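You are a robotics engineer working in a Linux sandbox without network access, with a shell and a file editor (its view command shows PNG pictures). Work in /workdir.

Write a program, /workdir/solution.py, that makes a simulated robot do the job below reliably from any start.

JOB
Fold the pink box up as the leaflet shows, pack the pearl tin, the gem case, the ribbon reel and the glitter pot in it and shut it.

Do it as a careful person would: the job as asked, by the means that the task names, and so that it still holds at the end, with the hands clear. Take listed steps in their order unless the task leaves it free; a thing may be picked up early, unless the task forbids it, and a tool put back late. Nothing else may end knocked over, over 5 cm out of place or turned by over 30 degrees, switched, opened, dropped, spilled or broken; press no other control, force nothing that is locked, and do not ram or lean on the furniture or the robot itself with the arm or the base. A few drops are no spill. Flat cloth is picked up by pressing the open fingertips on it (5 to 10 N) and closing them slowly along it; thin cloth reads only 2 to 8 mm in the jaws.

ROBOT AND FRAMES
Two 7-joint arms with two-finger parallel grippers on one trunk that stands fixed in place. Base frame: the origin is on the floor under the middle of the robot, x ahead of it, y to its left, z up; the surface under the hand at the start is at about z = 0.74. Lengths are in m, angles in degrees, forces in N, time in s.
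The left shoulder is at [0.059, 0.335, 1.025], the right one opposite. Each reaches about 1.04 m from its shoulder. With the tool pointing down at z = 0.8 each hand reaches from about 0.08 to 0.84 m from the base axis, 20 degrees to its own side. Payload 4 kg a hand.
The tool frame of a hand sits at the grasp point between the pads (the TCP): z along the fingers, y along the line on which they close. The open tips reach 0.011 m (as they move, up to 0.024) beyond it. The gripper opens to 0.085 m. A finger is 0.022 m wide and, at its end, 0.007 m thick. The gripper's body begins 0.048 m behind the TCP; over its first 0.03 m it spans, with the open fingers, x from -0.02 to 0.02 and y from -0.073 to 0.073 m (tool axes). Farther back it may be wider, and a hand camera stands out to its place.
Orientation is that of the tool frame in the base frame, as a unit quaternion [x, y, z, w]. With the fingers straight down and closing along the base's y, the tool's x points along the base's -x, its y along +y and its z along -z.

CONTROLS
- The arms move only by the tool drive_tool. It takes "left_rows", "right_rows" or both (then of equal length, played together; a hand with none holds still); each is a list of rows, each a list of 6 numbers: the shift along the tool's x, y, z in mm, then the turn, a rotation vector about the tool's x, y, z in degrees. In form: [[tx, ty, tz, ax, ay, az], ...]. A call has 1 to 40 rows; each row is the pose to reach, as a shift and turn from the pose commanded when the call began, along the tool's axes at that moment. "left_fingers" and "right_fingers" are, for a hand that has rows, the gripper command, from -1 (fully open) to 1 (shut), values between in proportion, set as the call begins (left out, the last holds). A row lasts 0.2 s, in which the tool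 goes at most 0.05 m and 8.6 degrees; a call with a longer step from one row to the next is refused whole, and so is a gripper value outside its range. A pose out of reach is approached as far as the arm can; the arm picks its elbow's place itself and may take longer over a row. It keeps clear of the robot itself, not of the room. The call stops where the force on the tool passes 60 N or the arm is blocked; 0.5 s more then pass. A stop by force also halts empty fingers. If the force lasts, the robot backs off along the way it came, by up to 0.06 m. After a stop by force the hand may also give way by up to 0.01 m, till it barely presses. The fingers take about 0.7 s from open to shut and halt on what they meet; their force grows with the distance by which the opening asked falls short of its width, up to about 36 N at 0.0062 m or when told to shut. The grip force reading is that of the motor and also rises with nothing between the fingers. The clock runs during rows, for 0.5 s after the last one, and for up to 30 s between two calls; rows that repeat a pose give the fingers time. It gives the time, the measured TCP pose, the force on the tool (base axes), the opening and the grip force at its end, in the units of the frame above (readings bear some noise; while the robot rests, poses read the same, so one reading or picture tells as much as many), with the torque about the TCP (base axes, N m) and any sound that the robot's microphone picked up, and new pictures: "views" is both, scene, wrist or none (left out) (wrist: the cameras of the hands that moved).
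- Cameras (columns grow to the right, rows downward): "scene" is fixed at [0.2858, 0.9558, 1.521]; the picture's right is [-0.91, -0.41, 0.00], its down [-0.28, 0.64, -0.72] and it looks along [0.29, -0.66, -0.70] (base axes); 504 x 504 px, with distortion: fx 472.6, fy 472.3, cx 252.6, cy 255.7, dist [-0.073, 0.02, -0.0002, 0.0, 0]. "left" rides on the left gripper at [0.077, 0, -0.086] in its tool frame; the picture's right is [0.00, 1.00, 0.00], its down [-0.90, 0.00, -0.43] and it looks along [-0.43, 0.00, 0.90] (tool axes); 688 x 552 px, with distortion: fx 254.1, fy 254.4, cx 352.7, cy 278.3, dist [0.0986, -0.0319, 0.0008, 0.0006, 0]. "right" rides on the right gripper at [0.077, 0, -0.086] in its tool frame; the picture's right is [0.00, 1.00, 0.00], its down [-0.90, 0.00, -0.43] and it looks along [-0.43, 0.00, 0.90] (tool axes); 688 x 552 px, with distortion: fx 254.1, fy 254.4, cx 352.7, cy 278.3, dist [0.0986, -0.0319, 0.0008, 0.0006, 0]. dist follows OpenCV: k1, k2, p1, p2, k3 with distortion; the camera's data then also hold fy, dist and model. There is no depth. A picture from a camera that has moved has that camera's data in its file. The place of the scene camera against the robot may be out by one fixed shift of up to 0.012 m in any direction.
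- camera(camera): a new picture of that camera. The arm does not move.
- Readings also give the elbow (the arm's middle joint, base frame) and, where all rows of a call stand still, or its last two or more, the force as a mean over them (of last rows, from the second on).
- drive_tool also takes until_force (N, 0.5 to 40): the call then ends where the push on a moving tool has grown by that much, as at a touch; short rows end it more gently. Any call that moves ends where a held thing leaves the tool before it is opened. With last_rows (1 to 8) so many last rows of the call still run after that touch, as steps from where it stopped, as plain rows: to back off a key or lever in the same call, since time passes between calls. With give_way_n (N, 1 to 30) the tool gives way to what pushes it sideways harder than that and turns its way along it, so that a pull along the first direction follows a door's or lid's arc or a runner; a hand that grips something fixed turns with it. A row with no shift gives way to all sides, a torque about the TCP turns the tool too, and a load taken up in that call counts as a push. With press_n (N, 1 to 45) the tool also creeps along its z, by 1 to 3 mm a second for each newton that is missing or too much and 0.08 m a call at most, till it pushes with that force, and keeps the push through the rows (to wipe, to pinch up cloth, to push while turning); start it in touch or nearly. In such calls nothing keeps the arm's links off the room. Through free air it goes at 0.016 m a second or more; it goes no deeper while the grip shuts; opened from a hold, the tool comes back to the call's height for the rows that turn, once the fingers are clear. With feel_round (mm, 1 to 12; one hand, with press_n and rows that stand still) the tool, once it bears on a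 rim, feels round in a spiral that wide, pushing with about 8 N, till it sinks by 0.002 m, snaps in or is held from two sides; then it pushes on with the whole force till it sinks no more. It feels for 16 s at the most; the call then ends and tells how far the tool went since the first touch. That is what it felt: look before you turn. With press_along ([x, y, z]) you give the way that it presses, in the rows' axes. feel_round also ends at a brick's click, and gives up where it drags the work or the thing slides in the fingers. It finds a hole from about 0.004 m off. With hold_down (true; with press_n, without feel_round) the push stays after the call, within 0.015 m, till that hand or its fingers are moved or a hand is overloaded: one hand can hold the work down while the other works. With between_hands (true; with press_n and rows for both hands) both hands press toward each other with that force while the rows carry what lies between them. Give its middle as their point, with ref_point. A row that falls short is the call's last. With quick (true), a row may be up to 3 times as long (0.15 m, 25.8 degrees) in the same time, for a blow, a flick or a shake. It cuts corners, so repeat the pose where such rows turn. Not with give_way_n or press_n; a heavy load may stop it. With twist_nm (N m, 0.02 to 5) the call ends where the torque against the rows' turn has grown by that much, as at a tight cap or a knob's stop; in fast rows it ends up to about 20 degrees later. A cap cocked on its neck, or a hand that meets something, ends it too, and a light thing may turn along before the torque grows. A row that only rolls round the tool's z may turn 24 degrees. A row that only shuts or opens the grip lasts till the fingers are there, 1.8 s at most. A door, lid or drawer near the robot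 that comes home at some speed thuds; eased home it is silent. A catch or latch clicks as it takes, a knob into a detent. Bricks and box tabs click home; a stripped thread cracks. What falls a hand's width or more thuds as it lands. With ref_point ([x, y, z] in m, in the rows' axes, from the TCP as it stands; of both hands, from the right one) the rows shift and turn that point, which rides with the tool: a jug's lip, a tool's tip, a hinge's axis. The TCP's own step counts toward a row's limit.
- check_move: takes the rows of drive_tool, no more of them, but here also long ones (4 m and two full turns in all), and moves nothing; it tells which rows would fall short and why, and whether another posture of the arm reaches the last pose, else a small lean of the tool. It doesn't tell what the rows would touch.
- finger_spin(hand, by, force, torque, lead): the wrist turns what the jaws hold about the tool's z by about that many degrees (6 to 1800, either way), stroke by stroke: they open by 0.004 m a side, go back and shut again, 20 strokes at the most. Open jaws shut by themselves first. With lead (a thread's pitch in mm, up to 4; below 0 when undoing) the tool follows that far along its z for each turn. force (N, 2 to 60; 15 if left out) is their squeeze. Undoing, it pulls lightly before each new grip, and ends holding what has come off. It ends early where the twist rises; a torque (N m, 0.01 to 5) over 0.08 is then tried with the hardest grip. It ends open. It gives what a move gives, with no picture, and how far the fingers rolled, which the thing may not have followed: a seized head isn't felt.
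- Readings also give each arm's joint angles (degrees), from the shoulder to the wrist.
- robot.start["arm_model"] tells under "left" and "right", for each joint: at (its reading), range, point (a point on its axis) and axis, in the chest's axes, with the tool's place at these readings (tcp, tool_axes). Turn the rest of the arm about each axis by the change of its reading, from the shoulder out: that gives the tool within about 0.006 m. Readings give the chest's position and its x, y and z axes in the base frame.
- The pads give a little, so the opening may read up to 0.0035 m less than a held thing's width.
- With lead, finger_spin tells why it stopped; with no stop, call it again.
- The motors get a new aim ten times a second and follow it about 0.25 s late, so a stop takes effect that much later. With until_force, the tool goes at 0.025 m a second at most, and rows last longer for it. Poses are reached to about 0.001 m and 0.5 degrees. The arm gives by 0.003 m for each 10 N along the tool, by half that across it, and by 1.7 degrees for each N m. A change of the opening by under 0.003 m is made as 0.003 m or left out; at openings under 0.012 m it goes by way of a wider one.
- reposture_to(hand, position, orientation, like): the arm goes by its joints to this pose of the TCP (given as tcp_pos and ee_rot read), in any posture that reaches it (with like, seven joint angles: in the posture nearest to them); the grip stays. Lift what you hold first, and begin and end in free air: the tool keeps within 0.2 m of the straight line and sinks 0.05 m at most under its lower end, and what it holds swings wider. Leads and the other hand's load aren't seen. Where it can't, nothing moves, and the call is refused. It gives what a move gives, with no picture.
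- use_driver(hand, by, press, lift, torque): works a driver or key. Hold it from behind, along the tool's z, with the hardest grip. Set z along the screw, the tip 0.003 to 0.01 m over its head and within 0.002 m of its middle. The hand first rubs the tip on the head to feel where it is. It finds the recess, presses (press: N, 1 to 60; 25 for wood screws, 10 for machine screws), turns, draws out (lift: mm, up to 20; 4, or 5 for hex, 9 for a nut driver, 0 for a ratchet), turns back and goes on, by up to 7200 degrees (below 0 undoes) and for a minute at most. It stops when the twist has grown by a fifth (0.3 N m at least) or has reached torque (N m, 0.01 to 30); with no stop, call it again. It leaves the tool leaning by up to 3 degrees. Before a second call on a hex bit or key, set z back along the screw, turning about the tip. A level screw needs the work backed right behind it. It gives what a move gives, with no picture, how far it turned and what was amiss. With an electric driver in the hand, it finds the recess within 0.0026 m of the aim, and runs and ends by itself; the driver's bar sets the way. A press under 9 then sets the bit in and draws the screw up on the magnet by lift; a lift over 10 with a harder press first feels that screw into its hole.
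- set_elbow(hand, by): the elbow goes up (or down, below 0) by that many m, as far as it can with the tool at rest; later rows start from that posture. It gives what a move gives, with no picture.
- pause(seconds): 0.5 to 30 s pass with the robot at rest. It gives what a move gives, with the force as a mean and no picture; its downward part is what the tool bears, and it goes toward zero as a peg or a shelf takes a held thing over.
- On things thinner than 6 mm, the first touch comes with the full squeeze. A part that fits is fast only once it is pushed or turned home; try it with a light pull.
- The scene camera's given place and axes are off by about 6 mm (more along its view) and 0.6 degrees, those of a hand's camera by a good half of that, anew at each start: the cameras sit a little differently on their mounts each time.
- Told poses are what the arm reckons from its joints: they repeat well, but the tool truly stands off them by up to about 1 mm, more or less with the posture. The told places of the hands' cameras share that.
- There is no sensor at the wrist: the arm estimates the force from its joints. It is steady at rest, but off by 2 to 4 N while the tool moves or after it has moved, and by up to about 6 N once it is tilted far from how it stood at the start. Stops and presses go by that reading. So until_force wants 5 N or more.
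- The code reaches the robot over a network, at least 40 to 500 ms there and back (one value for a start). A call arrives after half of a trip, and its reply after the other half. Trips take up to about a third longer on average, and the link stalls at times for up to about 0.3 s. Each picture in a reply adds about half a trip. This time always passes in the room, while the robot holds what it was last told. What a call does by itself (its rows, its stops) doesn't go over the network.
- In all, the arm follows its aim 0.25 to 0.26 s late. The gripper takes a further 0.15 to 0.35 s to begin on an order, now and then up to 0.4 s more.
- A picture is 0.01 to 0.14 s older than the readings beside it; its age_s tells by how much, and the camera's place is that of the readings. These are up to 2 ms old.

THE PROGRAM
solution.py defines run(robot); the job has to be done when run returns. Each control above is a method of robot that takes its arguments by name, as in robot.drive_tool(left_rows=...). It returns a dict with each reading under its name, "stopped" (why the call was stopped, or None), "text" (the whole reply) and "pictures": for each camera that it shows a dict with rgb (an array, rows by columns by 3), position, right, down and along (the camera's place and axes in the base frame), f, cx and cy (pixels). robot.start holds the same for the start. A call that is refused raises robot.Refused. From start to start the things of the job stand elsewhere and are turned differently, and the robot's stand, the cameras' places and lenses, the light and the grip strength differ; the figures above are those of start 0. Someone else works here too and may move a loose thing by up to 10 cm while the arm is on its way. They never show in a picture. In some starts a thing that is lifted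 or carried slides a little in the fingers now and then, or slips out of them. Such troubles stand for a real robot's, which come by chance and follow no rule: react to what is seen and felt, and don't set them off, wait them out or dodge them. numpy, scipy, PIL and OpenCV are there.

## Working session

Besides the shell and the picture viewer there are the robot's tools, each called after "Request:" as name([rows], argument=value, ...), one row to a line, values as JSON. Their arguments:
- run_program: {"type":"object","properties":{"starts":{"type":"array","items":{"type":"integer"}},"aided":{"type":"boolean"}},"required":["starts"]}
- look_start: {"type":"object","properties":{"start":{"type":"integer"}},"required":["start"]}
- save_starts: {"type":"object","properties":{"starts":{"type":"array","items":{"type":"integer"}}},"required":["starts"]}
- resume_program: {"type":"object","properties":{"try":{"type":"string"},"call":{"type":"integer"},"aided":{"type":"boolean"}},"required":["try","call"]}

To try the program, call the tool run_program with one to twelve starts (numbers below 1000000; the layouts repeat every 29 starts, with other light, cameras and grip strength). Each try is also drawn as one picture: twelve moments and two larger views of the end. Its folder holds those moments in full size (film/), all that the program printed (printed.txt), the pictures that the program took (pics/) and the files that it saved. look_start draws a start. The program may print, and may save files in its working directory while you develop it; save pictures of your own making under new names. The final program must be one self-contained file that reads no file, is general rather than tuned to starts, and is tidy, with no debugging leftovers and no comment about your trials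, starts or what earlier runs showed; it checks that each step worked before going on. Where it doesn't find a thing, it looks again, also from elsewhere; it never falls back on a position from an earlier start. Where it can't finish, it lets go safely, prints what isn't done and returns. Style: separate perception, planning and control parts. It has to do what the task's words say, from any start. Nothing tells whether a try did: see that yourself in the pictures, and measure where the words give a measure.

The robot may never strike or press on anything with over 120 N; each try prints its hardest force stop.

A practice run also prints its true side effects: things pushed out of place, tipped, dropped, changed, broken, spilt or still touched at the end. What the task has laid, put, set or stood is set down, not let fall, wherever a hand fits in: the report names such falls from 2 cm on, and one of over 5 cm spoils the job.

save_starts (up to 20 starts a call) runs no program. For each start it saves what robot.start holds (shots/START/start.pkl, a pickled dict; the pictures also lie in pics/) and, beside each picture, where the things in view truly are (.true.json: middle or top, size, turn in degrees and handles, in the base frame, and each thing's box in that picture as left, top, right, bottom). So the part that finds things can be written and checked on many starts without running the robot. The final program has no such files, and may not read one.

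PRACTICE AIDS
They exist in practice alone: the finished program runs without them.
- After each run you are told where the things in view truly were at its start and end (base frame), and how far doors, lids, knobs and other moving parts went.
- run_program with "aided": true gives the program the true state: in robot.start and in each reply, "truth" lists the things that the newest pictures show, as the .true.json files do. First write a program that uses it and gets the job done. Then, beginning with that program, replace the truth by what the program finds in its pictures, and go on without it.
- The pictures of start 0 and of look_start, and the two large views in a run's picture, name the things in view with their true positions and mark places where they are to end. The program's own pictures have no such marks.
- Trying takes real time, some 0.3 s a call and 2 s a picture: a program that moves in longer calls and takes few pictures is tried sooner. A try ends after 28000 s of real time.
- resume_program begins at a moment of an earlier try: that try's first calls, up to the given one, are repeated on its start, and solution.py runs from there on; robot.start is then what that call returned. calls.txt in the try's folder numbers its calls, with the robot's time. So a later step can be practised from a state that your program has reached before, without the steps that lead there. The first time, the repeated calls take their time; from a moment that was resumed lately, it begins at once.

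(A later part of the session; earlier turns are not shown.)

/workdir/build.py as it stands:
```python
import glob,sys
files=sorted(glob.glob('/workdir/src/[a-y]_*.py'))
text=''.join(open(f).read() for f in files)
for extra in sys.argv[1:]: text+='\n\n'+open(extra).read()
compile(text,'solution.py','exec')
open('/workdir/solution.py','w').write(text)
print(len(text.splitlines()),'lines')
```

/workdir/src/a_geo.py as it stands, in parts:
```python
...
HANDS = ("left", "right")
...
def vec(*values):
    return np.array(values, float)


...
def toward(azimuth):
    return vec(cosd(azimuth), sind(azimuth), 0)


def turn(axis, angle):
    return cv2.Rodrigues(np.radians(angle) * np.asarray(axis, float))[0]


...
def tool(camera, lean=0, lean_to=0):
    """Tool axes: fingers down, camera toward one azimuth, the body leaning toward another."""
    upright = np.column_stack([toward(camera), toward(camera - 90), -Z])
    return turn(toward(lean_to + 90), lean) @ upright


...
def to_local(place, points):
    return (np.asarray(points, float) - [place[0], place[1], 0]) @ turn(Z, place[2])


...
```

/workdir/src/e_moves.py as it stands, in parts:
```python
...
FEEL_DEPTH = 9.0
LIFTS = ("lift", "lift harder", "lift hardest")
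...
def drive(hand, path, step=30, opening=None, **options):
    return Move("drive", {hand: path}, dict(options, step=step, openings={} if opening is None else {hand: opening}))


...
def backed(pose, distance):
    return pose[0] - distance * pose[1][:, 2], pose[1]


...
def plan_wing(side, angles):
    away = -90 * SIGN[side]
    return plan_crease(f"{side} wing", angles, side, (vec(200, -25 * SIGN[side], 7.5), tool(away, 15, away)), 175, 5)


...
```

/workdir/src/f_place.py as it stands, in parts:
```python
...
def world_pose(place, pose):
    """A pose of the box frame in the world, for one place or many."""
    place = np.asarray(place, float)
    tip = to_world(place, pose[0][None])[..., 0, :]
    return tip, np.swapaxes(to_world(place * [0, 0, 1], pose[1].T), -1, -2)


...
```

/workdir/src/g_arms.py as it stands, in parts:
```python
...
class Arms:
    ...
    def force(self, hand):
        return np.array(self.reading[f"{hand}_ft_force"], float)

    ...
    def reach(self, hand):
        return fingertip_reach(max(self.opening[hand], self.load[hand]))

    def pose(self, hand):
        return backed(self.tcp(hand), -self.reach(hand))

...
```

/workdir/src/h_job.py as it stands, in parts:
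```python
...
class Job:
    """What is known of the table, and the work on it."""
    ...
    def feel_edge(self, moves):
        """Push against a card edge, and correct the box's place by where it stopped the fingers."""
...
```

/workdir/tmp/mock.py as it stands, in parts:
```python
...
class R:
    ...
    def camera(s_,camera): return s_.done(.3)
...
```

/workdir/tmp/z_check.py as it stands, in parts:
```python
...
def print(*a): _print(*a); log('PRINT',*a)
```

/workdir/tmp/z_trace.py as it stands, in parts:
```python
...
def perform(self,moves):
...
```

Request:
resume_program(try="076_start181", call=277, aided=true)

```text
start 181: the program ran to its end; ended at 590 s after 3 calls; force stops 0; side effects: kit box lid is still touched; picture: runs/079_start181/film.png
truly, at the start (base frame, m): pink box middle [0.381, 0.155, 0.741], turned -78.0 degrees; pearl tin middle [0.496, -0.22, 0.754], turned 160.0 degrees; pink box inside top [0.383, 0.156, 0.743], turned -78.0 degrees; gem case middle [0.417, -0.191, 0.754], turned 160.0 degrees; ribbon reel middle [0.525, -0.141, 0.754], turned 160.0 degrees; glitter pot middle [0.446, -0.112, 0.754], turned 160.0 degrees; pink box back wall middle [0.475, 0.176, 0.741], turned to -0.0 degrees (shut 90.0, open 0.0); supplies tray middle [0.471, -0.166, 0.745], turned 160.0 degrees; pink box right back ear middle [0.498, 0.068, 0.741], turned to 0.0 degrees (shut 90.0, open 0.0); pink box right side middle [0.405, 0.047, 0.741], turned to 0.0 degrees (shut 90.0, open 0.0); pink box left back ear middle [0.451, 0.284, 0.741], turned to 0.0 degrees (shut 90.0, open 0.0); pink box left side middle [0.358, 0.263, 0.741], turned to 0.0 degrees (shut 90.0, open 0.0); pink box lid middle [0.563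, 0.195, 0.741], turned to 0.0 degrees (shut 90.0, open 0.0); pink box front wall middle [0.288, 0.135, 0.741], turned to -0.0 degrees (shut 90.0, open 0.0); pink box right lid wing middle [0.588, 0.098, 0.741], turned to 0.0 degrees (shut 90.0, open 0.0); pink box wall top middle [0.261, 0.129, 0.741], turned to -0.0 degrees (shut 90.0, open 0.0)
truly, at the end (base frame, m): pink box middle [0.411, 0.057, 0.79], turned -84.0 degrees; pearl tin middle [0.496, -0.22, 0.754], turned 160.0 degrees; ribbon reel middle [0.525, -0.141, 0.754], turned 160.0 degrees; glitter pot middle [0.446, -0.112, 0.754], turned 160.0 degrees; pink box lid middle [0.577, 0.074, 0.741], turned to 0.1 degrees (shut 90.0, open 0.0); pink box right lid wing middle [0.591, -0.025, 0.741], turned to 0.1 degrees (shut 90.0, open 0.0); pink box left lid wing middle [0.572, 0.153, 0.759], turned to 101.3 degrees (shut 90.0, open 0.0); pink box lid flap middle [0.662, 0.083, 0.741], turned to 0.3 degrees (shut 90.0, open 0.0); pink box back wall middle [0.487, 0.065, 0.741], turned to 42.7 degrees (shut 90.0, open 0.0); pink box left back ear middle [0.467, 0.123, 0.765], turned to 100.0 degrees (shut 90.0, open 0.0); pink box right back ear middle [0.48, 0.004, 0.765], turned to 100.0 degrees (shut 90.0, open 0.0); pink box right side middle [0.436, -0.028, 0.808], turned to 89.7 degrees (shut 90.0, open 0.0); pink box left side middle [0.418, 0.144, 0.808], turned to 90.0 degrees (shut 90.0, open 0.0); supplies tray middle [0.471, -0.166, 0.745], turned 160.0 degrees; pink box wall top middle [0.394, 0.055, 0.872], turned to 81.2 degrees (shut 90.0, open 0.0); pink box front wall middle [0.375, 0.053, 0.857], turned to 89.5 degrees (shut 90.0, open 0.0)
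truly, parts that move: pink box back wall turns from 90 (shut) to 0 (open) degrees: -0 at the start, -0 to 42.7 on the way, 42.7 at the end; pink box right back ear turns from 90 (shut) to 0 (open) degrees: 0 at the start, 0 to 100 on the way, 100 at the end; pink box right side turns from 90 (shut) to 0 (open) degrees: 0 at the start, 0 to 89.7 on the way, 89.7 at the end; pink box left back ear turns from 90 (shut) to 0 (open) degrees: 0 at the start, 0 to 100 on the way, 100 at the end; pink box left side turns from 90 (shut) to 0 (open) degrees: 0 at the start, 0 to 90 on the way, 90 at the end; pink box lid turns from 90 (shut) to 0 (open) degrees: 0 at the start, 0 to 0.1 on the way, 0.1 at the end; pink box front wall turns from 90 (shut) to 0 (open) degrees: -0 at the start, -0 to 89.5 on the way, 89.5 at the end; pink box right lid wing turns from 90 (shut) to 0 (open) degrees: 0 at the start, 0 to 0.4 on the way, 0.1 at the end
time: 590.2
left_tcp_pos: [0.587, 0.1054, 0.7687]
left_ee_rot: [0.663, 0.737, -0.085, 0.098]
left_ft_force: [-13.3, 1.9, 39.7]
left_still pressing with: 40
left_ft_torque: [0.79, 0.09, 0.31]
left_grip_width: 0.0
left_grasp_force: 34.0
left_joint angles: [2.7, 52.6, -22.6, 86.1, 6.7, 37.7, -117.1]
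left_elbow: [0.393, 0.3199, 1.2823]
right_tcp_pos: [0.6028, -0.0404, 0.7857]
right_ee_rot: [0.743, -0.669, -0.001, -0.002]
right_ft_force: [-1.8, 0.5, 0.4]
right_ft_torque: [-0.08, -0.13, 0.11]
right_grip_width: 0.0
right_grasp_force: 32.9
right_joint angles: [23.4, 56.5, -9.7, 65.7, 9.3, 58.4, -117.6]
right_elbow: [0.3842, -0.1959, 1.2581]
right joints allow a turn about the tool's z of: [90.0, -320.0]
chest position: [-0.0009, -0.0, 1.0248]
chest axes: [[1.0, 0.0, 0.001], [0.0, 1.0, 0.0], [-0.001, 0.0, 1.0]]
pink box lid 0.1 [0.577, 0.074, 0.741]
pink box right lid wing 0.1 [0.591, -0.025, 0.741]
pink box left lid wing 101.3 [0.572, 0.153, 0.759]
pink box lid flap 0.3 [0.662, 0.083, 0.741]
```

```bash
cd /workdir; cat runs/079_start181/printed.txt; ls runs/079_start181/pics
```

```text
time: 590.2
left_tcp_pos: [0.587, 0.1054, 0.7687]
left_ee_rot: [0.663, 0.737, -0.085, 0.098]
left_ft_force: [-13.3, 1.9, 39.7]
left_still pressing with: 40
left_ft_torque: [0.79, 0.09, 0.31]
left_grip_width: 0.0
left_grasp_force: 34.0
left_joint angles: [2.7, 52.6, -22.6, 86.1, 6.7, 37.7, -117.1]
left_elbow: [0.393, 0.3199, 1.2823]
right_tcp_pos: [0.6028, -0.0404, 0.7857]
right_ee_rot: [0.743, -0.669, -0.001, -0.002]
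right_ft_force: [-1.8, 0.5, 0.4]
right_ft_torque: [-0.08, -0.13, 0.11]
right_grip_width: 0.0
right_grasp_force: 32.9
right_joint angles: [23.4, 56.5, -9.7, 65.7, 9.3, 58.4, -117.6]
right_elbow: [0.3842, -0.1959, 1.2581]
right joints allow a turn about the tool's z of: [90.0, -320.0]
chest position: [-0.0009, -0.0, 1.0248]
chest axes: [[1.0, 0.0, 0.001], [0.0, 1.0, 0.0], [-0.001, 0.0, 1.0]]
pink box lid 0.1 [0.577, 0.074, 0.741]
pink box right lid wing 0.1 [0.591, -0.025, 0.741]
pink box left lid wing 101.3 [0.572, 0.153, 0.759]
pink box lid flap 0.3 [0.662, 0.083, 0.741]
321_right.json
321_right.png
322_left.json
322_left.png
323_scene.json
323_scene.png
```

Request:
resume_program(try="076_start181", call=276, aided=true)

```text
start 181: the program ran to its end; ended at 587 s after 3 calls; force stops 0; side effects: kit box lid is still touched; kit box right dust is still touched; picture: runs/080_start181/film.png
truly, at the start (base frame, m): pink box middle [0.381, 0.155, 0.741], turned -78.0 degrees; pearl tin middle [0.496, -0.22, 0.754], turned 160.0 degrees; pink box inside top [0.383, 0.156, 0.743], turned -78.0 degrees; gem case middle [0.417, -0.191, 0.754], turned 160.0 degrees; ribbon reel middle [0.525, -0.141, 0.754], turned 160.0 degrees; glitter pot middle [0.446, -0.112, 0.754], turned 160.0 degrees; pink box back wall middle [0.475, 0.176, 0.741], turned to -0.0 degrees (shut 90.0, open 0.0); supplies tray middle [0.471, -0.166, 0.745], turned 160.0 degrees; pink box right back ear middle [0.498, 0.068, 0.741], turned to 0.0 degrees (shut 90.0, open 0.0); pink box right side middle [0.405, 0.047, 0.741], turned to 0.0 degrees (shut 90.0, open 0.0); pink box left back ear middle [0.451, 0.284, 0.741], turned to 0.0 degrees (shut 90.0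, open 0.0); pink box left side middle [0.358, 0.263, 0.741], turned to 0.0 degrees (shut 90.0, open 0.0); pink box lid middle [0.563, 0.195, 0.741], turned to 0.0 degrees (shut 90.0, open 0.0); pink box front wall middle [0.288, 0.135, 0.741], turned to -0.0 degrees (shut 90.0, open 0.0); pink box right lid wing middle [0.588, 0.098, 0.741], turned to 0.0 degrees (shut 90.0, open 0.0); pink box wall top middle [0.261, 0.129, 0.741], turned to -0.0 degrees (shut 90.0, open 0.0)
truly, at the end (base frame, m): pink box middle [0.411, 0.057, 0.79], turned -84.0 degrees; pearl tin middle [0.496, -0.22, 0.754], turned 160.0 degrees; ribbon reel middle [0.525, -0.141, 0.754], turned 160.0 degrees; glitter pot middle [0.446, -0.112, 0.754], turned 160.0 degrees; pink box right lid wing middle [0.59, -0.025, 0.741], turned to 0.1 degrees (shut 90.0, open 0.0); pink box lid middle [0.577, 0.074, 0.741], turned to 0.1 degrees (shut 90.0, open 0.0); pink box left lid wing middle [0.572, 0.153, 0.759], turned to 101.3 degrees (shut 90.0, open 0.0); pink box lid flap middle [0.662, 0.083, 0.741], turned to 0.3 degrees (shut 90.0, open 0.0); pink box back wall middle [0.487, 0.065, 0.741], turned to 42.7 degrees (shut 90.0, open 0.0); pink box left back ear middle [0.467, 0.123, 0.765], turned to 100.0 degrees (shut 90.0, open 0.0); pink box right back ear middle [0.48, 0.003, 0.765], turned to 100.0 degrees (shut 90.0, open 0.0); supplies tray middle [0.471, -0.166, 0.745], turned 160.0 degrees; pink box left side middle [0.418, 0.144, 0.808], turned to 90.0 degrees (shut 90.0, open 0.0); pink box right side middle [0.436, -0.028, 0.808], turned to 89.7 degrees (shut 90.0, open 0.0); pink box wall top middle [0.393, 0.055, 0.872], turned to 81.2 degrees (shut 90.0, open 0.0); pink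 box front wall middle [0.375, 0.053, 0.857], turned to 89.5 degrees (shut 90.0, open 0.0)
truly, parts that move: pink box back wall turns from 90 (shut) to 0 (open) degrees: -0 at the start, -0 to 42.7 on the way, 42.7 at the end; pink box right back ear turns from 90 (shut) to 0 (open) degrees: 0 at the start, 0 to 100 on the way, 100 at the end; pink box right side turns from 90 (shut) to 0 (open) degrees: 0 at the start, 0 to 89.7 on the way, 89.7 at the end; pink box left back ear turns from 90 (shut) to 0 (open) degrees: 0 at the start, 0 to 100 on the way, 100 at the end; pink box left side turns from 90 (shut) to 0 (open) degrees: 0 at the start, 0 to 90 on the way, 90 at the end; pink box lid turns from 90 (shut) to 0 (open) degrees: 0 at the start, 0 to 0.1 on the way, 0.1 at the end; pink box front wall turns from 90 (shut) to 0 (open) degrees: -0 at the start, -0 to 89.5 on the way, 89.5 at the end; pink box right lid wing turns from 90 (shut) to 0 (open) degrees: 0 at the start, 0 to 0.4 on the way, 0.1 at the end
time: 586.6
left_tcp_pos: [0.5869, 0.1053, 0.7687]
left_ee_rot: [0.663, 0.737, -0.085, 0.098]
left_ft_force: [-13.5, 2.1, 39.8]
left_still pressing with: 40
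left_ft_torque: [0.79, 0.09, 0.31]
left_grip_width: 0.0
left_grasp_force: 34.0
left_joint angles: [2.7, 52.6, -22.6, 86.1, 6.7, 37.7, -117.1]
left_elbow: [0.393, 0.3199, 1.2823]
right_tcp_pos: [0.6052, -0.0567, 0.7636]
right_ee_rot: [0.742, -0.67, 0.003, 0.004]
right_ft_force: [-2.4, -13.4, 7.5]
right_ft_torque: [-0.13, -0.13, 0.06]
right_grip_width: 0.0
right_grasp_force: 34.2
right_joint angles: [22.9, 57.9, -8.3, 67.1, 9.1, 56.1, -116.7]
right_elbow: [0.3902, -0.1969, 1.2491]
right joints allow a turn about the tool's z of: [90.0, -320.0]
chest position: [-0.0011, -0.0003, 1.0248]
chest axes: [[1.0, 0.0, 0.0012], [0.0, 1.0, 0.0003], [-0.0012, -0.0003, 1.0]]
pink box right lid wing 0.1 [0.59, -0.025, 0.741]
pink box lid 0.1 [0.577, 0.074, 0.741]
pink box left lid wing 101.3 [0.572, 0.153, 0.759]
pink box lid flap 0.3 [0.662, 0.083, 0.741]
```

```bash
cd /workdir; cat runs/080_start181/printed.txt | grep -v "^left\|chest"; ls runs/080_start181/pics
```

```text
time: 586.6
right_tcp_pos: [0.6052, -0.0567, 0.7636]
right_ee_rot: [0.742, -0.67, 0.003, 0.004]
right_ft_force: [-2.4, -13.4, 7.5]
right_ft_torque: [-0.13, -0.13, 0.06]
right_grip_width: 0.0
right_grasp_force: 34.2
right_joint angles: [22.9, 57.9, -8.3, 67.1, 9.1, 56.1, -116.7]
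right_elbow: [0.3902, -0.1969, 1.2491]
right joints allow a turn about the tool's z of: [90.0, -320.0]
pink box right lid wing 0.1 [0.59, -0.025, 0.741]
pink box lid 0.1 [0.577, 0.074, 0.741]
pink box left lid wing 101.3 [0.572, 0.153, 0.759]
pink box lid flap 0.3 [0.662, 0.083, 0.741]
320_right.json
320_right.png
321_left.json
321_left.png
322_scene.json
322_scene.png
```

```bash
cd /workdir; cat > tmp/z_peek.py <<'E'
STATE=([391.39916104601645, 53.87196977685512, 5.990768897429134],)
def run(robot):
    job=Job(robot); job.place=vec(*STATE[0]); arms=job.arms
    arms.opening={h:0.0 for h in HANDS}
    plan=plan_wing('right',{})
    def show(tag):
        r=robot.camera(camera='right'); w=[t.get('now') for t in r['truth'] if t['name']=='pink box right lid wing']
        p,ax=arms.pose('right'); R=turn(Z,-job.place[2])@ax
        print(tag,w,np.round(arms.force('right')@turn(Z,job.place[2]),1),np.round(to_local(job.place,p),1),np.round(Rotation.from_matrix(R@tool(-90).T).as_rotvec(degrees=True),2))
    show('start')
    print([np.round(p[0],1) for p in plan['lift'][0].paths['right']])
    for rep in range(3):
        if rep: job.perform(plan['withdraw']); job.feel_edge(plan['feel']); show('felt')
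        else:
            off=(to_local(job.place,arms.pose('right')[0])-plan['feel'][-1].paths['right'][-1][0])@(-Y)-FEEL_DEPTH
            job.place=job.place+off*toward(job.place[2]-90); print(off)
            arms.aim['right']=backed(world_pose(vec(*STATE[0]),plan['feel'][-1].paths['right'][-1]),arms.reach('right')) if False else arms.aim['right']
        path=plan['lift'][0].paths['right']
        for i in (1,2,3,4,5,6):
            job.perform([drive('right',[path[i]],5)]); show(i)
        for i in (4,2,1):
            job.perform([drive('right',[path[i]],5)])
        show('down')
E
python3 build.py tmp/z_peek.py
```

```text
1743 lines
```

Request:
resume_program(try="076_start181", call=276, aided=true)

```text
start 181: the program ran to its end; ended at 618 s after 57 calls; force stops 0; side effects: kit box lid is still touched; kit box right dust is still touched; picture: runs/081_start181/film.png
truly, at the start (base frame, m): pink box middle [0.381, 0.155, 0.741], turned -78.0 degrees; pearl tin middle [0.496, -0.22, 0.754], turned 160.0 degrees; pink box inside top [0.383, 0.156, 0.743], turned -78.0 degrees; gem case middle [0.417, -0.191, 0.754], turned 160.0 degrees; ribbon reel middle [0.525, -0.141, 0.754], turned 160.0 degrees; glitter pot middle [0.446, -0.112, 0.754], turned 160.0 degrees; pink box back wall middle [0.475, 0.176, 0.741], turned to -0.0 degrees (shut 90.0, open 0.0); supplies tray middle [0.471, -0.166, 0.745], turned 160.0 degrees; pink box right back ear middle [0.498, 0.068, 0.741], turned to 0.0 degrees (shut 90.0, open 0.0); pink box right side middle [0.405, 0.047, 0.741], turned to 0.0 degrees (shut 90.0, open 0.0); pink box left back ear middle [0.451, 0.284, 0.741], turned to 0.0 degrees (shut 90.0, open 0.0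); pink box left side middle [0.358, 0.263, 0.741], turned to 0.0 degrees (shut 90.0, open 0.0); pink box lid middle [0.563, 0.195, 0.741], turned to 0.0 degrees (shut 90.0, open 0.0); pink box front wall middle [0.288, 0.135, 0.741], turned to -0.0 degrees (shut 90.0, open 0.0); pink box right lid wing middle [0.588, 0.098, 0.741], turned to 0.0 degrees (shut 90.0, open 0.0); pink box wall top middle [0.261, 0.129, 0.741], turned to -0.0 degrees (shut 90.0, open 0.0)
truly, at the end (base frame, m): pink box middle [0.412, 0.057, 0.79], turned -84.0 degrees; pearl tin middle [0.496, -0.22, 0.754], turned 160.0 degrees; ribbon reel middle [0.525, -0.141, 0.754], turned 160.0 degrees; glitter pot middle [0.446, -0.112, 0.754], turned 160.0 degrees; pink box right lid wing middle [0.592, -0.024, 0.741], turned to 0.0 degrees (shut 90.0, open 0.0); pink box lid middle [0.578, 0.076, 0.741], turned to 0.1 degrees (shut 90.0, open 0.0); pink box left lid wing middle [0.573, 0.154, 0.759], turned to 101.3 degrees (shut 90.0, open 0.0); pink box lid flap middle [0.664, 0.085, 0.741], turned to 0.3 degrees (shut 90.0, open 0.0); pink box back wall middle [0.488, 0.066, 0.741], turned to 42.6 degrees (shut 90.0, open 0.0); pink box left back ear middle [0.468, 0.124, 0.765], turned to 100.0 degrees (shut 90.0, open 0.0); pink box right back ear middle [0.481, 0.005, 0.765], turned to 100.0 degrees (shut 90.0, open 0.0); pink box right side middle [0.438, -0.027, 0.808], turned to 89.6 degrees (shut 90.0, open 0.0); supplies tray middle [0.471, -0.166, 0.745], turned 160.0 degrees; pink box left side middle [0.419, 0.145, 0.808], turned to 90.0 degrees (shut 90.0, open 0.0); pink box wall top middle [0.395, 0.056, 0.872], turned to 81.1 degrees (shut 90.0, open 0.0); pink box front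 wall middle [0.376, 0.054, 0.857], turned to 89.5 degrees (shut 90.0, open 0.0)
truly, parts that move: pink box back wall turns from 90 (shut) to 0 (open) degrees: -0 at the start, -0 to 42.7 on the way, 42.6 at the end; pink box right back ear turns from 90 (shut) to 0 (open) degrees: 0 at the start, 0 to 100 on the way, 100 at the end; pink box right side turns from 90 (shut) to 0 (open) degrees: 0 at the start, 0 to 89.7 on the way, 89.6 at the end; pink box left back ear turns from 90 (shut) to 0 (open) degrees: 0 at the start, 0 to 100 on the way, 100 at the end; pink box left side turns from 90 (shut) to 0 (open) degrees: 0 at the start, 0 to 90 on the way, 90 at the end; pink box lid turns from 90 (shut) to 0 (open) degrees: 0 at the start, 0 to 0.1 on the way, 0.1 at the end; pink box front wall turns from 90 (shut) to 0 (open) degrees: -0 at the start, -0 to 89.5 on the way, 89.5 at the end; pink box right lid wing turns from 90 (shut) to 0 (open) degrees: 0 at the start, 0 to 0.4 on the way, 0 at the end
start [0.1] [ -3.8 -13.1   7.5] [ 201.  -132.5   -0.4] [-0.56  0.11 -0.15]
[array([ 200. , -119. ,   -1.5]), array([ 200. , -119. ,   -1.5]), array([ 200. , -119.1,   -0.2]), array([ 200. , -119.2,    1. ]), array([ 200. , -119.2,    2.3]), array([ 200. , -119.1,    3.5]), array([ 200. , -119.1,    4.8]), array([ 200. , -118.8,    6.6]), array([ 200. , -118.7,    8.4]), array([ 200. , -119. ,   10.8]), array([ 200. , -119.1,   13.7]), array([ 200. , -118.8,   16.5]), array([ 200. , -118.4,   19.1]), array([ 200. , -117.6,   21.6])]
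-0.4827369558440182
1 [0.0] [ -6.  -27.1  10.9] [ 201.1 -132.9   -0.3] [-1.54 -0.   -0.72]
2 [0.0] [ -5.4 -26.9   9.5] [ 2.015e+02 -1.328e+02 -1.000e-01] [-1.54 -0.   -0.72]
3 [0.0] [ -4.8 -26.6   8. ] [ 201.5 -132.7    0. ] [-1.54 -0.   -0.72]
4 [0.1] [ -3.4 -26.1   4.9] [ 201.6 -132.7    0. ] [-1.54 -0.   -0.72]
5 [0.1] [ -2.9 -25.7   3.2] [ 201.6 -132.6    0. ] [-1.54 -0.   -0.72]
6 [0.1] [ -2.3 -25.6   1.9] [ 201.7 -132.6    0. ] [-1.7   0.01 -0.72]
down [0.0] [ -6.  -27.   10.9] [ 2.018e+02 -1.325e+02 -1.000e-01] [-1.54 -0.   -0.72]
felt [0.0] [ -6.2 -21.    9.9] [ 200.7 -133.    -0.3] [-0.98 -0.11 -0.48]
1 [0.0] [ -6.3 -26.6  10.7] [ 2.008e+02 -1.329e+02 -2.000e-01] [-1.54 -0.   -0.56]
2 [0.0] [ -5.8 -26.3   9.2] [ 2.008e+02 -1.328e+02 -1.000e-01] [-1.54 -0.   -0.72]
3 [0.0] [ -5.  -26.    7.5] [ 2.009e+02 -1.329e+02 -1.000e-01] [-1.54 -0.   -0.72]
4 [0.1] [ -3.9 -25.5   4.5] [ 2.009e+02 -1.328e+02 -1.000e-01] [-1.54 -0.   -0.72]
5 [0.1] [ -3.1 -25.1   2.7] [ 2.008e+02 -1.326e+02 -2.000e-01] [-1.7   0.01 -0.72]
6 [0.2] [ -2.5 -25.    1.4] [ 2.008e+02 -1.326e+02 -1.000e-01] [-1.7   0.01 -0.72]
down [0.0] [ -6.2 -26.6  10.5] [ 201.  -132.5   -0.3] [-1.54 -0.   -0.72]
felt [0.0] [ -5.4 -19.9   9.5] [ 2.006e+02 -1.330e+02 -1.000e-01] [-0.98 -0.11 -0.48]
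1 [0.0] [ -5.5 -25.8  10.2] [ 200.7 -132.9    0. ] [-1.54 -0.   -0.72]
2 [0.0] [ -4.8 -25.7   8.6] [ 200.7 -132.9    0. ] [-1.54 -0.   -0.72]
3 [0.0] [ -4.3 -25.5   7.1] [ 2.008e+02 -1.329e+02  1.000e-01] [-1.54 -0.   -0.72]
4 [0.1] [ -2.9 -24.8   3.9] [ 2.008e+02 -1.328e+02  1.000e-01] [-1.54 -0.   -0.72]
5 [0.1] [ -2.4 -24.7   2.3] [ 2.009e+02 -1.328e+02  1.000e-01] [-1.54 -0.   -0.72]
6 [0.2] [ -1.8 -24.4   1. ] [ 2.010e+02 -1.328e+02 -1.000e-01] [-1.7   0.01 -0.72]
down [0.0] [ -5.4 -26.   10.1] [ 201.3 -132.7   -0.3] [-1.54 -0.   -0.72]
```

```bash
cd /workdir; cat runs/081_start181/printed.txt
```

```text
start [0.1] [ -3.8 -13.1   7.5] [ 201.  -132.5   -0.4] [-0.56  0.11 -0.15]
[array([ 200. , -119. ,   -1.5]), array([ 200. , -119. ,   -1.5]), array([ 200. , -119.1,   -0.2]), array([ 200. , -119.2,    1. ]), array([ 200. , -119.2,    2.3]), array([ 200. , -119.1,    3.5]), array([ 200. , -119.1,    4.8]), array([ 200. , -118.8,    6.6]), array([ 200. , -118.7,    8.4]), array([ 200. , -119. ,   10.8]), array([ 200. , -119.1,   13.7]), array([ 200. , -118.8,   16.5]), array([ 200. , -118.4,   19.1]), array([ 200. , -117.6,   21.6])]
-0.4827369558440182
1 [0.0] [ -6.  -27.1  10.9] [ 201.1 -132.9   -0.3] [-1.54 -0.   -0.72]
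2 [0.0] [ -5.4 -26.9   9.5] [ 2.015e+02 -1.328e+02 -1.000e-01] [-1.54 -0.   -0.72]
3 [0.0] [ -4.8 -26.6   8. ] [ 201.5 -132.7    0. ] [-1.54 -0.   -0.72]
4 [0.1] [ -3.4 -26.1   4.9] [ 201.6 -132.7    0. ] [-1.54 -0.   -0.72]
5 [0.1] [ -2.9 -25.7   3.2] [ 201.6 -132.6    0. ] [-1.54 -0.   -0.72]
6 [0.1] [ -2.3 -25.6   1.9] [ 201.7 -132.6    0. ] [-1.7   0.01 -0.72]
down [0.0] [ -6.  -27.   10.9] [ 2.018e+02 -1.325e+02 -1.000e-01] [-1.54 -0.   -0.72]
felt [0.0] [ -6.2 -21.    9.9] [ 200.7 -133.    -0.3] [-0.98 -0.11 -0.48]
1 [0.0] [ -6.3 -26.6  10.7] [ 2.008e+02 -1.329e+02 -2.000e-01] [-1.54 -0.   -0.56]
2 [0.0] [ -5.8 -26.3   9.2] [ 2.008e+02 -1.328e+02 -1.000e-01] [-1.54 -0.   -0.72]
3 [0.0] [ -5.  -26.    7.5] [ 2.009e+02 -1.329e+02 -1.000e-01] [-1.54 -0.   -0.72]
4 [0.1] [ -3.9 -25.5   4.5] [ 2.009e+02 -1.328e+02 -1.000e-01] [-1.54 -0.   -0.72]
5 [0.1] [ -3.1 -25.1   2.7] [ 2.008e+02 -1.326e+02 -2.000e-01] [-1.7   0.01 -0.72]
6 [0.2] [ -2.5 -25.    1.4] [ 2.008e+02 -1.326e+02 -1.000e-01] [-1.7   0.01 -0.72]
down [0.0] [ -6.2 -26.6  10.5] [ 201.  -132.5   -0.3] [-1.54 -0.   -0.72]
felt [0.0] [ -5.4 -19.9   9.5] [ 2.006e+02 -1.330e+02 -1.000e-01] [-0.98 -0.11 -0.48]
1 [0.0] [ -5.5 -25.8  10.2] [ 200.7 -132.9    0. ] [-1.54 -0.   -0.72]
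2 [0.0] [ -4.8 -25.7   8.6] [ 200.7 -132.9    0. ] [-1.54 -0.   -0.72]
3 [0.0] [ -4.3 -25.5   7.1] [ 2.008e+02 -1.329e+02  1.000e-01] [-1.54 -0.   -0.72]
4 [0.1] [ -2.9 -24.8   3.9] [ 2.008e+02 -1.328e+02  1.000e-01] [-1.54 -0.   -0.72]
5 [0.1] [ -2.4 -24.7   2.3] [ 2.009e+02 -1.328e+02  1.000e-01] [-1.54 -0.   -0.72]
6 [0.2] [ -1.8 -24.4   1. ] [ 2.010e+02 -1.328e+02 -1.000e-01] [-1.7   0.01 -0.72]
down [0.0] [ -5.4 -26.   10.1] [ 201.3 -132.7   -0.3] [-1.54 -0.   -0.72]
```

```bash
cd /workdir; cat > tmp/z_peek.py <<'E'
STATE=([391.39916104601645, 53.87196977685512, 5.990768897429134],)
def run(robot):
    np.set_printoptions(suppress=True)
    job=Job(robot); job.place=vec(*STATE[0]); arms=job.arms
    arms.opening={h:0.0 for h in HANDS}
    plan=plan_wing('right',{})
    def show(tag):
        r=robot.camera(camera='right'); w=[t.get('now') for t in r['truth'] if t['name']=='pink box right lid wing']
        p,ax=arms.pose('right'); R=turn(Z,-job.place[2])@ax
        print(tag,w,np.round(arms.force('right')@turn(Z,job.place[2]),1),np.round(to_local(job.place,p),1),np.round(Rotation.from_matrix(R@tool(-90).T).as_rotvec(degrees=True),2))
    show('start')
    for rep in range(3):
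        if rep: job.perform(plan['withdraw'])
        job.feel_edge(plan['feel'][1:] if rep==0 else plan['feel']); show('felt')
        path=plan[LIFTS[rep]][0].paths['right']
        if rep==0:
            job.perform(plan['lift']); show('lifted')
        else:
            for i in range(1,14):
                job.perform([drive('right',[path[i]],5)]); show(i)
        if abs(arms.force('right')[1])>5: break
E
python3 build.py tmp/z_peek.py
```

```text
1741 lines
```

Request:
resume_program(try="076_start181", call=275, aided=true)

```text
start 181: the program ran to its end; ended at 590 s after 5 calls; force stops 0; side effects: kit box lid is still touched; kit box right dust is still touched; picture: runs/082_start181/film.png
truly, at the start (base frame, m): pink box middle [0.381, 0.155, 0.741], turned -78.0 degrees; pearl tin middle [0.496, -0.22, 0.754], turned 160.0 degrees; pink box inside top [0.383, 0.156, 0.743], turned -78.0 degrees; gem case middle [0.417, -0.191, 0.754], turned 160.0 degrees; ribbon reel middle [0.525, -0.141, 0.754], turned 160.0 degrees; glitter pot middle [0.446, -0.112, 0.754], turned 160.0 degrees; pink box back wall middle [0.475, 0.176, 0.741], turned to -0.0 degrees (shut 90.0, open 0.0); supplies tray middle [0.471, -0.166, 0.745], turned 160.0 degrees; pink box right back ear middle [0.498, 0.068, 0.741], turned to 0.0 degrees (shut 90.0, open 0.0); pink box right side middle [0.405, 0.047, 0.741], turned to 0.0 degrees (shut 90.0, open 0.0); pink box left back ear middle [0.451, 0.284, 0.741], turned to 0.0 degrees (shut 90.0, open 0.0); pink box left side middle [0.358, 0.263, 0.741], turned to 0.0 degrees (shut 90.0, open 0.0); pink box lid middle [0.563, 0.195, 0.741], turned to 0.0 degrees (shut 90.0, open 0.0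); pink box front wall middle [0.288, 0.135, 0.741], turned to -0.0 degrees (shut 90.0, open 0.0); pink box right lid wing middle [0.588, 0.098, 0.741], turned to 0.0 degrees (shut 90.0, open 0.0); pink box wall top middle [0.261, 0.129, 0.741], turned to -0.0 degrees (shut 90.0, open 0.0)
truly, at the end (base frame, m): pink box middle [0.411, 0.057, 0.79], turned -84.0 degrees; pearl tin middle [0.496, -0.22, 0.754], turned 160.0 degrees; pink box inside top [0.413, 0.057, 0.79], turned -84.0 degrees; ribbon reel middle [0.525, -0.141, 0.754], turned 160.0 degrees; glitter pot middle [0.446, -0.112, 0.754], turned 160.0 degrees; pink box lid middle [0.577, 0.074, 0.741], turned to 0.1 degrees (shut 90.0, open 0.0); pink box right lid wing middle [0.59, -0.023, 0.751], turned to 30.1 degrees (shut 90.0, open 0.0); pink box left lid wing middle [0.572, 0.153, 0.759], turned to 101.3 degrees (shut 90.0, open 0.0); pink box lid flap middle [0.662, 0.083, 0.741], turned to 0.3 degrees (shut 90.0, open 0.0); pink box back wall middle [0.487, 0.065, 0.741], turned to 42.7 degrees (shut 90.0, open 0.0); pink box left back ear middle [0.467, 0.123, 0.765], turned to 100.0 degrees (shut 90.0, open 0.0); pink box right back ear middle [0.48, 0.004, 0.765], turned to 100.0 degrees (shut 90.0, open 0.0); pink box right side middle [0.436, -0.028, 0.808], turned to 89.7 degrees (shut 90.0, open 0.0); pink box left side middle [0.418, 0.144, 0.808], turned to 90.0 degrees (shut 90.0, open 0.0); supplies tray middle [0.471, -0.166, 0.745], turned 160.0 degrees; pink box wall top middle [0.394, 0.055, 0.872], turned to 81.2 degrees (shut 90.0, open 0.0)
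truly, parts that move: pink box back wall turns from 90 (shut) to 0 (open) degrees: -0 at the start, -0 to 42.7 on the way, 42.7 at the end; pink box right back ear turns from 90 (shut) to 0 (open) degrees: 0 at the start, 0 to 100 on the way, 100 at the end; pink box right side turns from 90 (shut) to 0 (open) degrees: 0 at the start, 0 to 89.7 on the way, 89.7 at the end; pink box left back ear turns from 90 (shut) to 0 (open) degrees: 0 at the start, 0 to 100 on the way, 100 at the end; pink box left side turns from 90 (shut) to 0 (open) degrees: 0 at the start, 0 to 90 on the way, 90 at the end; pink box lid turns from 90 (shut) to 0 (open) degrees: 0 at the start, 0 to 0.1 on the way, 0.1 at the end; pink box front wall turns from 90 (shut) to 0 (open) degrees: -0 at the start, -0 to 89.5 on the way, 89.5 at the end; pink box right lid wing turns from 90 (shut) to 0 (open) degrees: 0 at the start, 0 to 30.1 on the way, 30.1 at the end
start [0.4] [-0.7  0.2  1.1] [ 200.1 -144.4    7.5] [ 0.32 -0.02  0.17]
felt [0.2] [ -3.8 -10.8   8.8] [ 201.4 -133.    -0.3] [-0.73 -0.04 -0.31]
lifted [30.1] [ -1.8 -11.1   1.7] [ 201.3 -127.9   19.6] [-1.13  0.06 -0.48]
```

```bash
cd /workdir; cat runs/082_start181/printed.txt
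```

```text
start [0.4] [-0.7  0.2  1.1] [ 200.1 -144.4    7.5] [ 0.32 -0.02  0.17]
felt [0.2] [ -3.8 -10.8   8.8] [ 201.4 -133.    -0.3] [-0.73 -0.04 -0.31]
lifted [30.1] [ -1.8 -11.1   1.7] [ 201.3 -127.9   19.6] [-1.13  0.06 -0.48]
```

```bash
cd /workdir; cat > tmp/z_peek.py <<'E'
STATE=([391.39916104601645, 53.87196977685512, 5.990768897429134],)
def run(robot):
    np.set_printoptions(suppress=True)
    job=Job(robot); job.place=vec(*STATE[0]); arms=job.arms
    arms.opening={h:0.0 for h in HANDS}
    plan=plan_wing('right',{})
    arms.aim['right']=backed(world_pose(job.place,plan['feel'][0].paths['right'][-1]),arms.reach('right'))
    def show(tag):
        r=robot.camera(camera='right'); w=[t.get('now') for t in r['truth'] if t['name']=='pink box right lid wing']
        p,ax=arms.pose('right'); R=turn(Z,-job.place[2])@ax
        print(tag,w,np.round(arms.force('right')@turn(Z,job.place[2]),1),np.round(to_local(job.place,p),1),np.round(Rotation.from_matrix(R@tool(-90).T).as_rotvec(degrees=True),2))
    for rep in range(3):
        if rep: job.perform(plan['withdraw'])
        job.feel_edge(plan['feel'][1:] if rep==0 else plan['feel']); print(arms.force('right'))
        path=plan[LIFTS[rep]][0].paths['right']
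        if rep==0:
            job.perform(plan['lift']); show('lifted')
        else:
            for i in range(1,14):
                job.perform([drive('right',[path[i]],5)]); show(i)
        if abs(arms.force('right')[1])>5: break
E
python3 build.py tmp/z_peek.py
```

```text
1741 lines
```

Request:
resume_program(try="076_start181", call=275, aided=true)

```text
start 181: the program ran to its end; ended at 590 s after 3 calls; force stops 0; side effects: kit box lid is still touched; kit box right dust is still touched; picture: runs/083_start181/film.png
truly, at the start (base frame, m): pink box middle [0.381, 0.155, 0.741], turned -78.0 degrees; pearl tin middle [0.496, -0.22, 0.754], turned 160.0 degrees; pink box inside top [0.383, 0.156, 0.743], turned -78.0 degrees; gem case middle [0.417, -0.191, 0.754], turned 160.0 degrees; ribbon reel middle [0.525, -0.141, 0.754], turned 160.0 degrees; glitter pot middle [0.446, -0.112, 0.754], turned 160.0 degrees; pink box back wall middle [0.475, 0.176, 0.741], turned to -0.0 degrees (shut 90.0, open 0.0); supplies tray middle [0.471, -0.166, 0.745], turned 160.0 degrees; pink box right back ear middle [0.498, 0.068, 0.741], turned to 0.0 degrees (shut 90.0, open 0.0); pink box right side middle [0.405, 0.047, 0.741], turned to 0.0 degrees (shut 90.0, open 0.0); pink box left back ear middle [0.451, 0.284, 0.741], turned to 0.0 degrees (shut 90.0, open 0.0); pink box left side middle [0.358, 0.263, 0.741], turned to 0.0 degrees (shut 90.0, open 0.0); pink box lid middle [0.563, 0.195, 0.741], turned to 0.0 degrees (shut 90.0, open 0.0); pink box front wall middle [0.288, 0.135, 0.741], turned to -0.0 degrees (shut 90.0, open 0.0); pink box right lid wing middle [0.588, 0.098, 0.741], turned to 0.0 degrees (shut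 90.0, open 0.0); pink box wall top middle [0.261, 0.129, 0.741], turned to -0.0 degrees (shut 90.0, open 0.0)
truly, at the end (base frame, m): pink box middle [0.411, 0.057, 0.79], turned -84.0 degrees; pearl tin middle [0.496, -0.22, 0.754], turned 160.0 degrees; ribbon reel middle [0.525, -0.141, 0.754], turned 160.0 degrees; glitter pot middle [0.446, -0.112, 0.754], turned 160.0 degrees; pink box lid middle [0.577, 0.074, 0.741], turned to 0.1 degrees (shut 90.0, open 0.0); pink box right lid wing middle [0.59, -0.022, 0.751], turned to 30.6 degrees (shut 90.0, open 0.0); pink box left lid wing middle [0.572, 0.153, 0.759], turned to 101.3 degrees (shut 90.0, open 0.0); pink box lid flap middle [0.662, 0.083, 0.741], turned to 0.3 degrees (shut 90.0, open 0.0); pink box back wall middle [0.487, 0.065, 0.741], turned to 42.7 degrees (shut 90.0, open 0.0); pink box left back ear middle [0.467, 0.123, 0.765], turned to 100.0 degrees (shut 90.0, open 0.0); pink box right back ear middle [0.48, 0.004, 0.765], turned to 100.0 degrees (shut 90.0, open 0.0); pink box right side middle [0.436, -0.028, 0.808], turned to 89.7 degrees (shut 90.0, open 0.0); pink box left side middle [0.418, 0.144, 0.808], turned to 90.0 degrees (shut 90.0, open 0.0); supplies tray middle [0.471, -0.166, 0.745], turned 160.0 degrees; pink box wall top middle [0.394, 0.055, 0.872], turned to 81.2 degrees (shut 90.0, open 0.0); pink box front wall middle [0.375, 0.053, 0.857], turned to 89.5 degrees (shut 90.0, open 0.0)
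truly, parts that move: pink box back wall turns from 90 (shut) to 0 (open) degrees: -0 at the start, -0 to 42.7 on the way, 42.7 at the end; pink box right back ear turns from 90 (shut) to 0 (open) degrees: 0 at the start, 0 to 100 on the way, 100 at the end; pink box right side turns from 90 (shut) to 0 (open) degrees: 0 at the start, 0 to 89.7 on the way, 89.7 at the end; pink box left back ear turns from 90 (shut) to 0 (open) degrees: 0 at the start, 0 to 100 on the way, 100 at the end; pink box left side turns from 90 (shut) to 0 (open) degrees: 0 at the start, 0 to 90 on the way, 90 at the end; pink box lid turns from 90 (shut) to 0 (open) degrees: 0 at the start, 0 to 0.1 on the way, 0.1 at the end; pink box front wall turns from 90 (shut) to 0 (open) degrees: -0 at the start, -0 to 89.5 on the way, 89.5 at the end; pink box right lid wing turns from 90 (shut) to 0 (open) degrees: 0 at the start, 0 to 30.6 on the way, 30.6 at the end
[ -2.1 -12.9   7.5]
lifted [30.6] [ -3.  -11.6   1.7] [ 201.  -127.7   20.1] [-0.89  0.13 -0.4 ]
```

```bash
cd /workdir; cat runs/083_start181/printed.txt
```

```text
[ -2.1 -12.9   7.5]
lifted [30.6] [ -3.  -11.6   1.7] [ 201.  -127.7   20.1] [-0.89  0.13 -0.4 ]
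```

```bash
cd /workdir; python3 - <<'E'
import glob,ast
for run in ('073','076'):
  for d in sorted(glob.glob(f'runs/{run}_start*')):
    try: S=[ast.literal_eval(l) for l in open(d+'/states.txt')]
    except Exception as e: print(d,e); continue
    n=sum(1 for _ in open(d+'/calls.txt'))
    c=[s[0] for s in S]+[n]
    print(d[5:],' '.join(f"{''.join(w[0] for w in s[1].split()[-2:])}:{b-a}" for s,a,b in zip(S,c,c[1:])))
E
```

```text
073_start146 rs:22 ls:34 fe:16 fe:17 iw:29 li:31 be:16 be:15 lw:25 rw:34 tf:20 bw:43 ts:82 tl:35
073_start147 ls:17 rs:34 fe:18 fe:15 iw:28 li:31 be:19 be:15 lw:34 rw:17 tf:20 bw:28 ts:77 tl:35
073_start148 ls:19 rs:34 fe:17 fe:17 iw:28 li:33 be:16 be:15 lw:36 rw:17 tf:20 bw:29 ts:87 tl:36
073_start153 ls:23 rs:37 fe:36 fe:35 iw:30 li:33 be:38 be:15 lw:17 rw:17 tf:37 bw:28 ts:73 tl:37
073_start155 ls:19 rs:17 fe:53 fe:16 iw:29 li:33 be:19 be:15 lw:38 rw:17 tf:20 bw:45 ts:88 tl:36
073_start160 ls:17 rs:17 fe:15 fe:34 iw:29 li:33 be:38 be:16 lw:34 rw:17 tf:20 bw:28 ts:76 tl:34
073_start161 ls:53 rs:35 fe:18 fe:17 iw:59 li:31 be:19 be:15 lw:34 rw:17 tf:20 bw:28 ts:75 tl:35
073_start163 ls:25 rs:32 fe:18 fe:16 iw:29 li:33 be:35 be:32 lw:17 rw:17 tf:20 bw:29 ts:78 tl:35
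073_start166 ls:28 rs:37 fe:18 fe:16 iw:29 li:33 be:16 be:15 lw:21 rw:17 tf:39 bw:28 ts:76 tl:37
073_start167 ls:19 rs:36 fe:36 fe:16 iw:28 li:35 be:16 be:15 lw:40 rw:17 tf:20 bw:30 ts:77 tl:36
073_start169 ls:23 rs:37 fe:18 fe:17 iw:30 li:31 be:32 be:15 lw:17 rw:34 tf:37 bw:28 ts:78 tl:35
073_start170 rs:23 ls:38 fe:18 fe:17 iw:30 li:69 be:32 be:15 lw:34 rw:17 tf:20 bw:28 ts:84 tl:36
076_start174 ls:19 rs:17 fe:18 fe:16 iw:30 li:31 be:16 be:32 bw:22 lw:17 rw:17 tf:20 ib:18 ts:75 tl:35
076_start178 ls:17 rs:34 fe:18 fe:17 iw:30 li:33 be:19 be:15 bw:22 lw:34 rw:17 tf:20 ib:18 ts:77 tl:34
076_start179 ls:17 rs:34 fe:15 fe:14 iw:30 li:30 be:16 be:32 bw:22 lw:17 rw:17 tf:20 ib:18 ts:85 tl:34
076_start180 ls:19 rs:34 fe:18 fe:16 iw:30 li:33 be:19 be:15 bw:22 lw:42 rw:17 tf:20 ib:18 ts:77 tl:34
076_start181 rs:24 ls:20 fe:35 fe:16 iw:31 li:33 be:16 be:15 bw:22 lw:34 rw:42 tf:20 ib:18 ts:74 tl:36
076_start185 ls:17 rs:34 fe:18 fe:17 iw:31 li:33 be:16 be:15 bw:22 lw:17 rw:34 tf:20 ib:18 ts:77 tl:34
076_start186 ls:20 rs:36 fe:18 fe:17 iw:30 li:33 be:16 be:15 bw:22 lw:21 rw:34 tf:20 ib:18 ts:92 tl:34
076_start187 ls:28 rs:24 fe:33 fe:18 iw:31 li:33 be:16 be:15 bw:39 lw:17 rw:17 tf:20 ib:18 ts:76 tl:34
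076_start191 ls:19 rs:34 fe:18 fe:16 iw:30 li:31 be:19 be:15 bw:22 lw:38 rw:17 tf:20 ib:18 ts:78 tl:35
076_start193 ls:21 rs:34 fe:18 fe:17 iw:31 li:33 be:19 be:15 bw:22 lw:34 rw:17 tf:20 ib:18 ts:75 tl:34
076_start194 ls:27 rs:27 fe:20 fe:34 iw:31 li:31 be:19 be:15 bw:22 lw:21 rw:34 tf:20 ib:18 ts:76 tl:34
076_start197 ls:21 rs:35 fe:18 fe:16 iw:31 li:33 be:16 be:30 bw:22 lw:42 rw:34 tf:20 ib:18 ts:76 tl:47
```

```bash
cd /workdir; grep -H "" runs/0[5-7]*/printed.txt | grep -v "^runs/07[7-9]\|^runs/08" | cut -c1-170 | sed 's/runs\///; s/\/printed.txt//' | tail -70; cat tmp/ev.py
```

```text
065_start81:pearl tin: it has been moved
065_start81:pack the supplies: the pearl tin is not packed
065_start81:Giving up: it does not come right. Not done: pack the supplies, shut the lid
065_start82:crease the left wing: the card's edge keeps slipping off the fingers
065_start82:gem case: dropped on purpose
065_start82:shut the lid: right hand out of reach, approached as far as the arm can: row 8 (row 8: the arm would meet the robot's body; short by 0.019 m 
065_start82:shut the lid: right hand out of reach, approached as far as the arm can: row 7 (row 7: the arm would meet the robot's body; short by 0.021 m 
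065_start82:Giving up: the box is not to be seen. Not done: shut the lid
065_start83:gem case: dropped on purpose
065_start83:gem case: it has been moved
067_start75:Traceback (most recent call last):
067_start75:  File "<frozen runpy>", line 203, in _run_module_as_main
067_start75:  File "<frozen runpy>", line 88, in _run_code
067_start75:    got = runpy.run_path("solution.py")["run"](Robot())
067_start75:  File "solution.py", line 1824, in run
067_start75:    job.shut(steps[i].plan(job.angles)); job.look({n:u for n,(u,_) in steps[i].leaves.items()})
067_start75:    ~~~~~~~~^^^^^^^^^^^^^^^^^^^^^^^^^^^
067_start75:  File "solution.py", line 1804, in shut
067_start75:    try: _shut2(self,plan)
067_start75:         ~~~~~~^^^^^^^^^^^
067_start75:  File "solution.py", line 1795, in shut
067_start75:    try: _shut(self,plan)
067_start75:         ~~~~~^^^^^^^^^^^
067_start75:  File "solution.py", line 1575, in shut
067_start75:    self.take_hold(plan)
067_start75:    ~~~~~~~~~~~~~~^^^^^^
067_start75:  File "solution.py", line 1500, in take_hold
067_start75:    self.glance(HANDS)
067_start75:    ~~~~~~~~~~~^^^^^^^
067_start75:  File "solution.py", line 1486, in glance
067_start75:    raise Trouble("the box has been moved")
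067_start75:<run_path>.Trouble: the box has been moved
070_start119:raise the back wall: left hand out of reach, approached as far as the arm can: row 1 (row 1: joint 4 at its end (1 is at the shoulder); shor
070_start119:Giving up: the box is not to be seen. Not done: raise the back wall, pack the supplies, shut the lid
070_start121:crease the inner wall: the right fingers stand at 0 mm and do not hold what they should
070_start130:gem case: the right fingers stand at 0 mm and do not hold what they should
070_start134:pearl tin: something is in the fingers' way
070_start137:raise the back wall: left hand out of reach, approached as far as the arm can: row 1 (row 1: joint 4 at its end (1 is at the shoulder); shor
070_start137:Giving up: the box is not to be seen. Not done: raise the back wall, pack the supplies, shut the lid
073_start148:pearl tin: something is in the fingers' way
073_start155:pearl tin: the right fingers stand at 0 mm and do not hold what they should
073_start161:fold up the left side: stopped in row 4 (left hand): the force on the tool passed its limit at 60 N (the readings are from after the stop)
073_start161:crease the inner wall: the right fingers stand at 0 mm and do not hold what they should
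073_start170:gem case: the right fingers stand at 0 mm and do not hold what they should
074_start160:Traceback (most recent call last):
074_start160:  File "<frozen runpy>", line 203, in _run_module_as_main
074_start160:  File "<frozen runpy>", line 88, in _run_code
074_start160:    got = runpy.run_path("solution.py")["run"](Robot())
074_start160:  File "solution.py", line 1827, in run
074_start160:    for k in range(i,min(len(steps),i+4)): job.carry_out(steps[k],steps[k+1:])
074_start160:                                           ~~~~~~~~~~~~~^^^^^^^^^^^^^^^^^^^^^^
074_start160:  File "solution.py", line 1814, in carry_out
074_start160:    _carry2(self,step,later)
074_start160:    ~~~~~~~^^^^^^^^^^^^^^^^^
074_start160:  File "solution.py", line 1786, in carry_out
074_start160:    _carry(self,step,later)
074_start160:    ~~~~~~^^^^^^^^^^^^^^^^^
074_start160:  File "solution.py", line 1660, in carry_out
074_start160:    self.look({name: usual for name, (usual, _) in step.leaves.items() if name in PANELS})
074_start160:    ~~~~~~~~~^^^^^^^^^^^^^^^^^^^^^^^^^^^^^^^^^^^^^^^^^^^^^^^^^^^^^^^^^^^^^^^^^^^^^^^^^^^^^
074_start160:  File "solution.py", line 1496, in look
074_start160:    raise Trouble("the box is not to be seen")
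074_start160:<run_path>.Trouble: the box is not to be seen
076_start179:pearl tin: something is in the fingers' way
076_start181:crease the right wing: the card's edge keeps slipping off the fingers
076_start186:gem case: the right fingers stand at 0 mm and do not hold what they should
076_start197:crease the left wing: the card's edge keeps slipping off the fingers
076_start197:shut the lid: the box has been moved
import sys,glob,re
for d in sorted(glob.glob(f'/workdir/runs/{sys.argv[1]}_*')):
    L=open(d+'/log.txt').read().splitlines(); out=[]; prev=None
    for l in L:
        m=re.search(r'look \[(.*?)\] err .*?q([\d.]+) ?(.*)',l)
        if m:
            keys=re.findall(r'([A-Z]+) (-?\d+)/',m[3]); k=tuple(a for a,_ in keys)
            if k and prev and k==prev[0]: out.append('AGAIN '+prev[1]+' -> '+' '.join(a+b for a,b in keys))
            if float(m[2])<0.5: out.append('LOWQ '+l[:90])
            if k: prev=(k,l.split()[0]+' ['+' '.join(m[1].split())+'] '+' '.join(a+b for a,b in keys))
        elif re.search('PRINT|REACH|moved|STOP',l) and 'held thing' not in l: out.append(l[:150])
    el=[int(re.search(r'ELBOW \w+ \[ *\S+ +(-?\d+)',l)[1]) for l in L if 'ELBOW' in l]
    tray=re.search(r'tray \[ *\S+ +(-?\d+)',L[[i for i,l in enumerate(L) if 'survey' in l][0]])[1]
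    last=[l for l in L if 'supplies' in l][-1].split('supplies')[1] if any('supplies' in l for l in L) else ''
    print(d.split('start')[-1],'elbow',min(el,default=0),'tray',tray,re.sub(r' +',' ',last))
    for o in out: print('    ',o)
```

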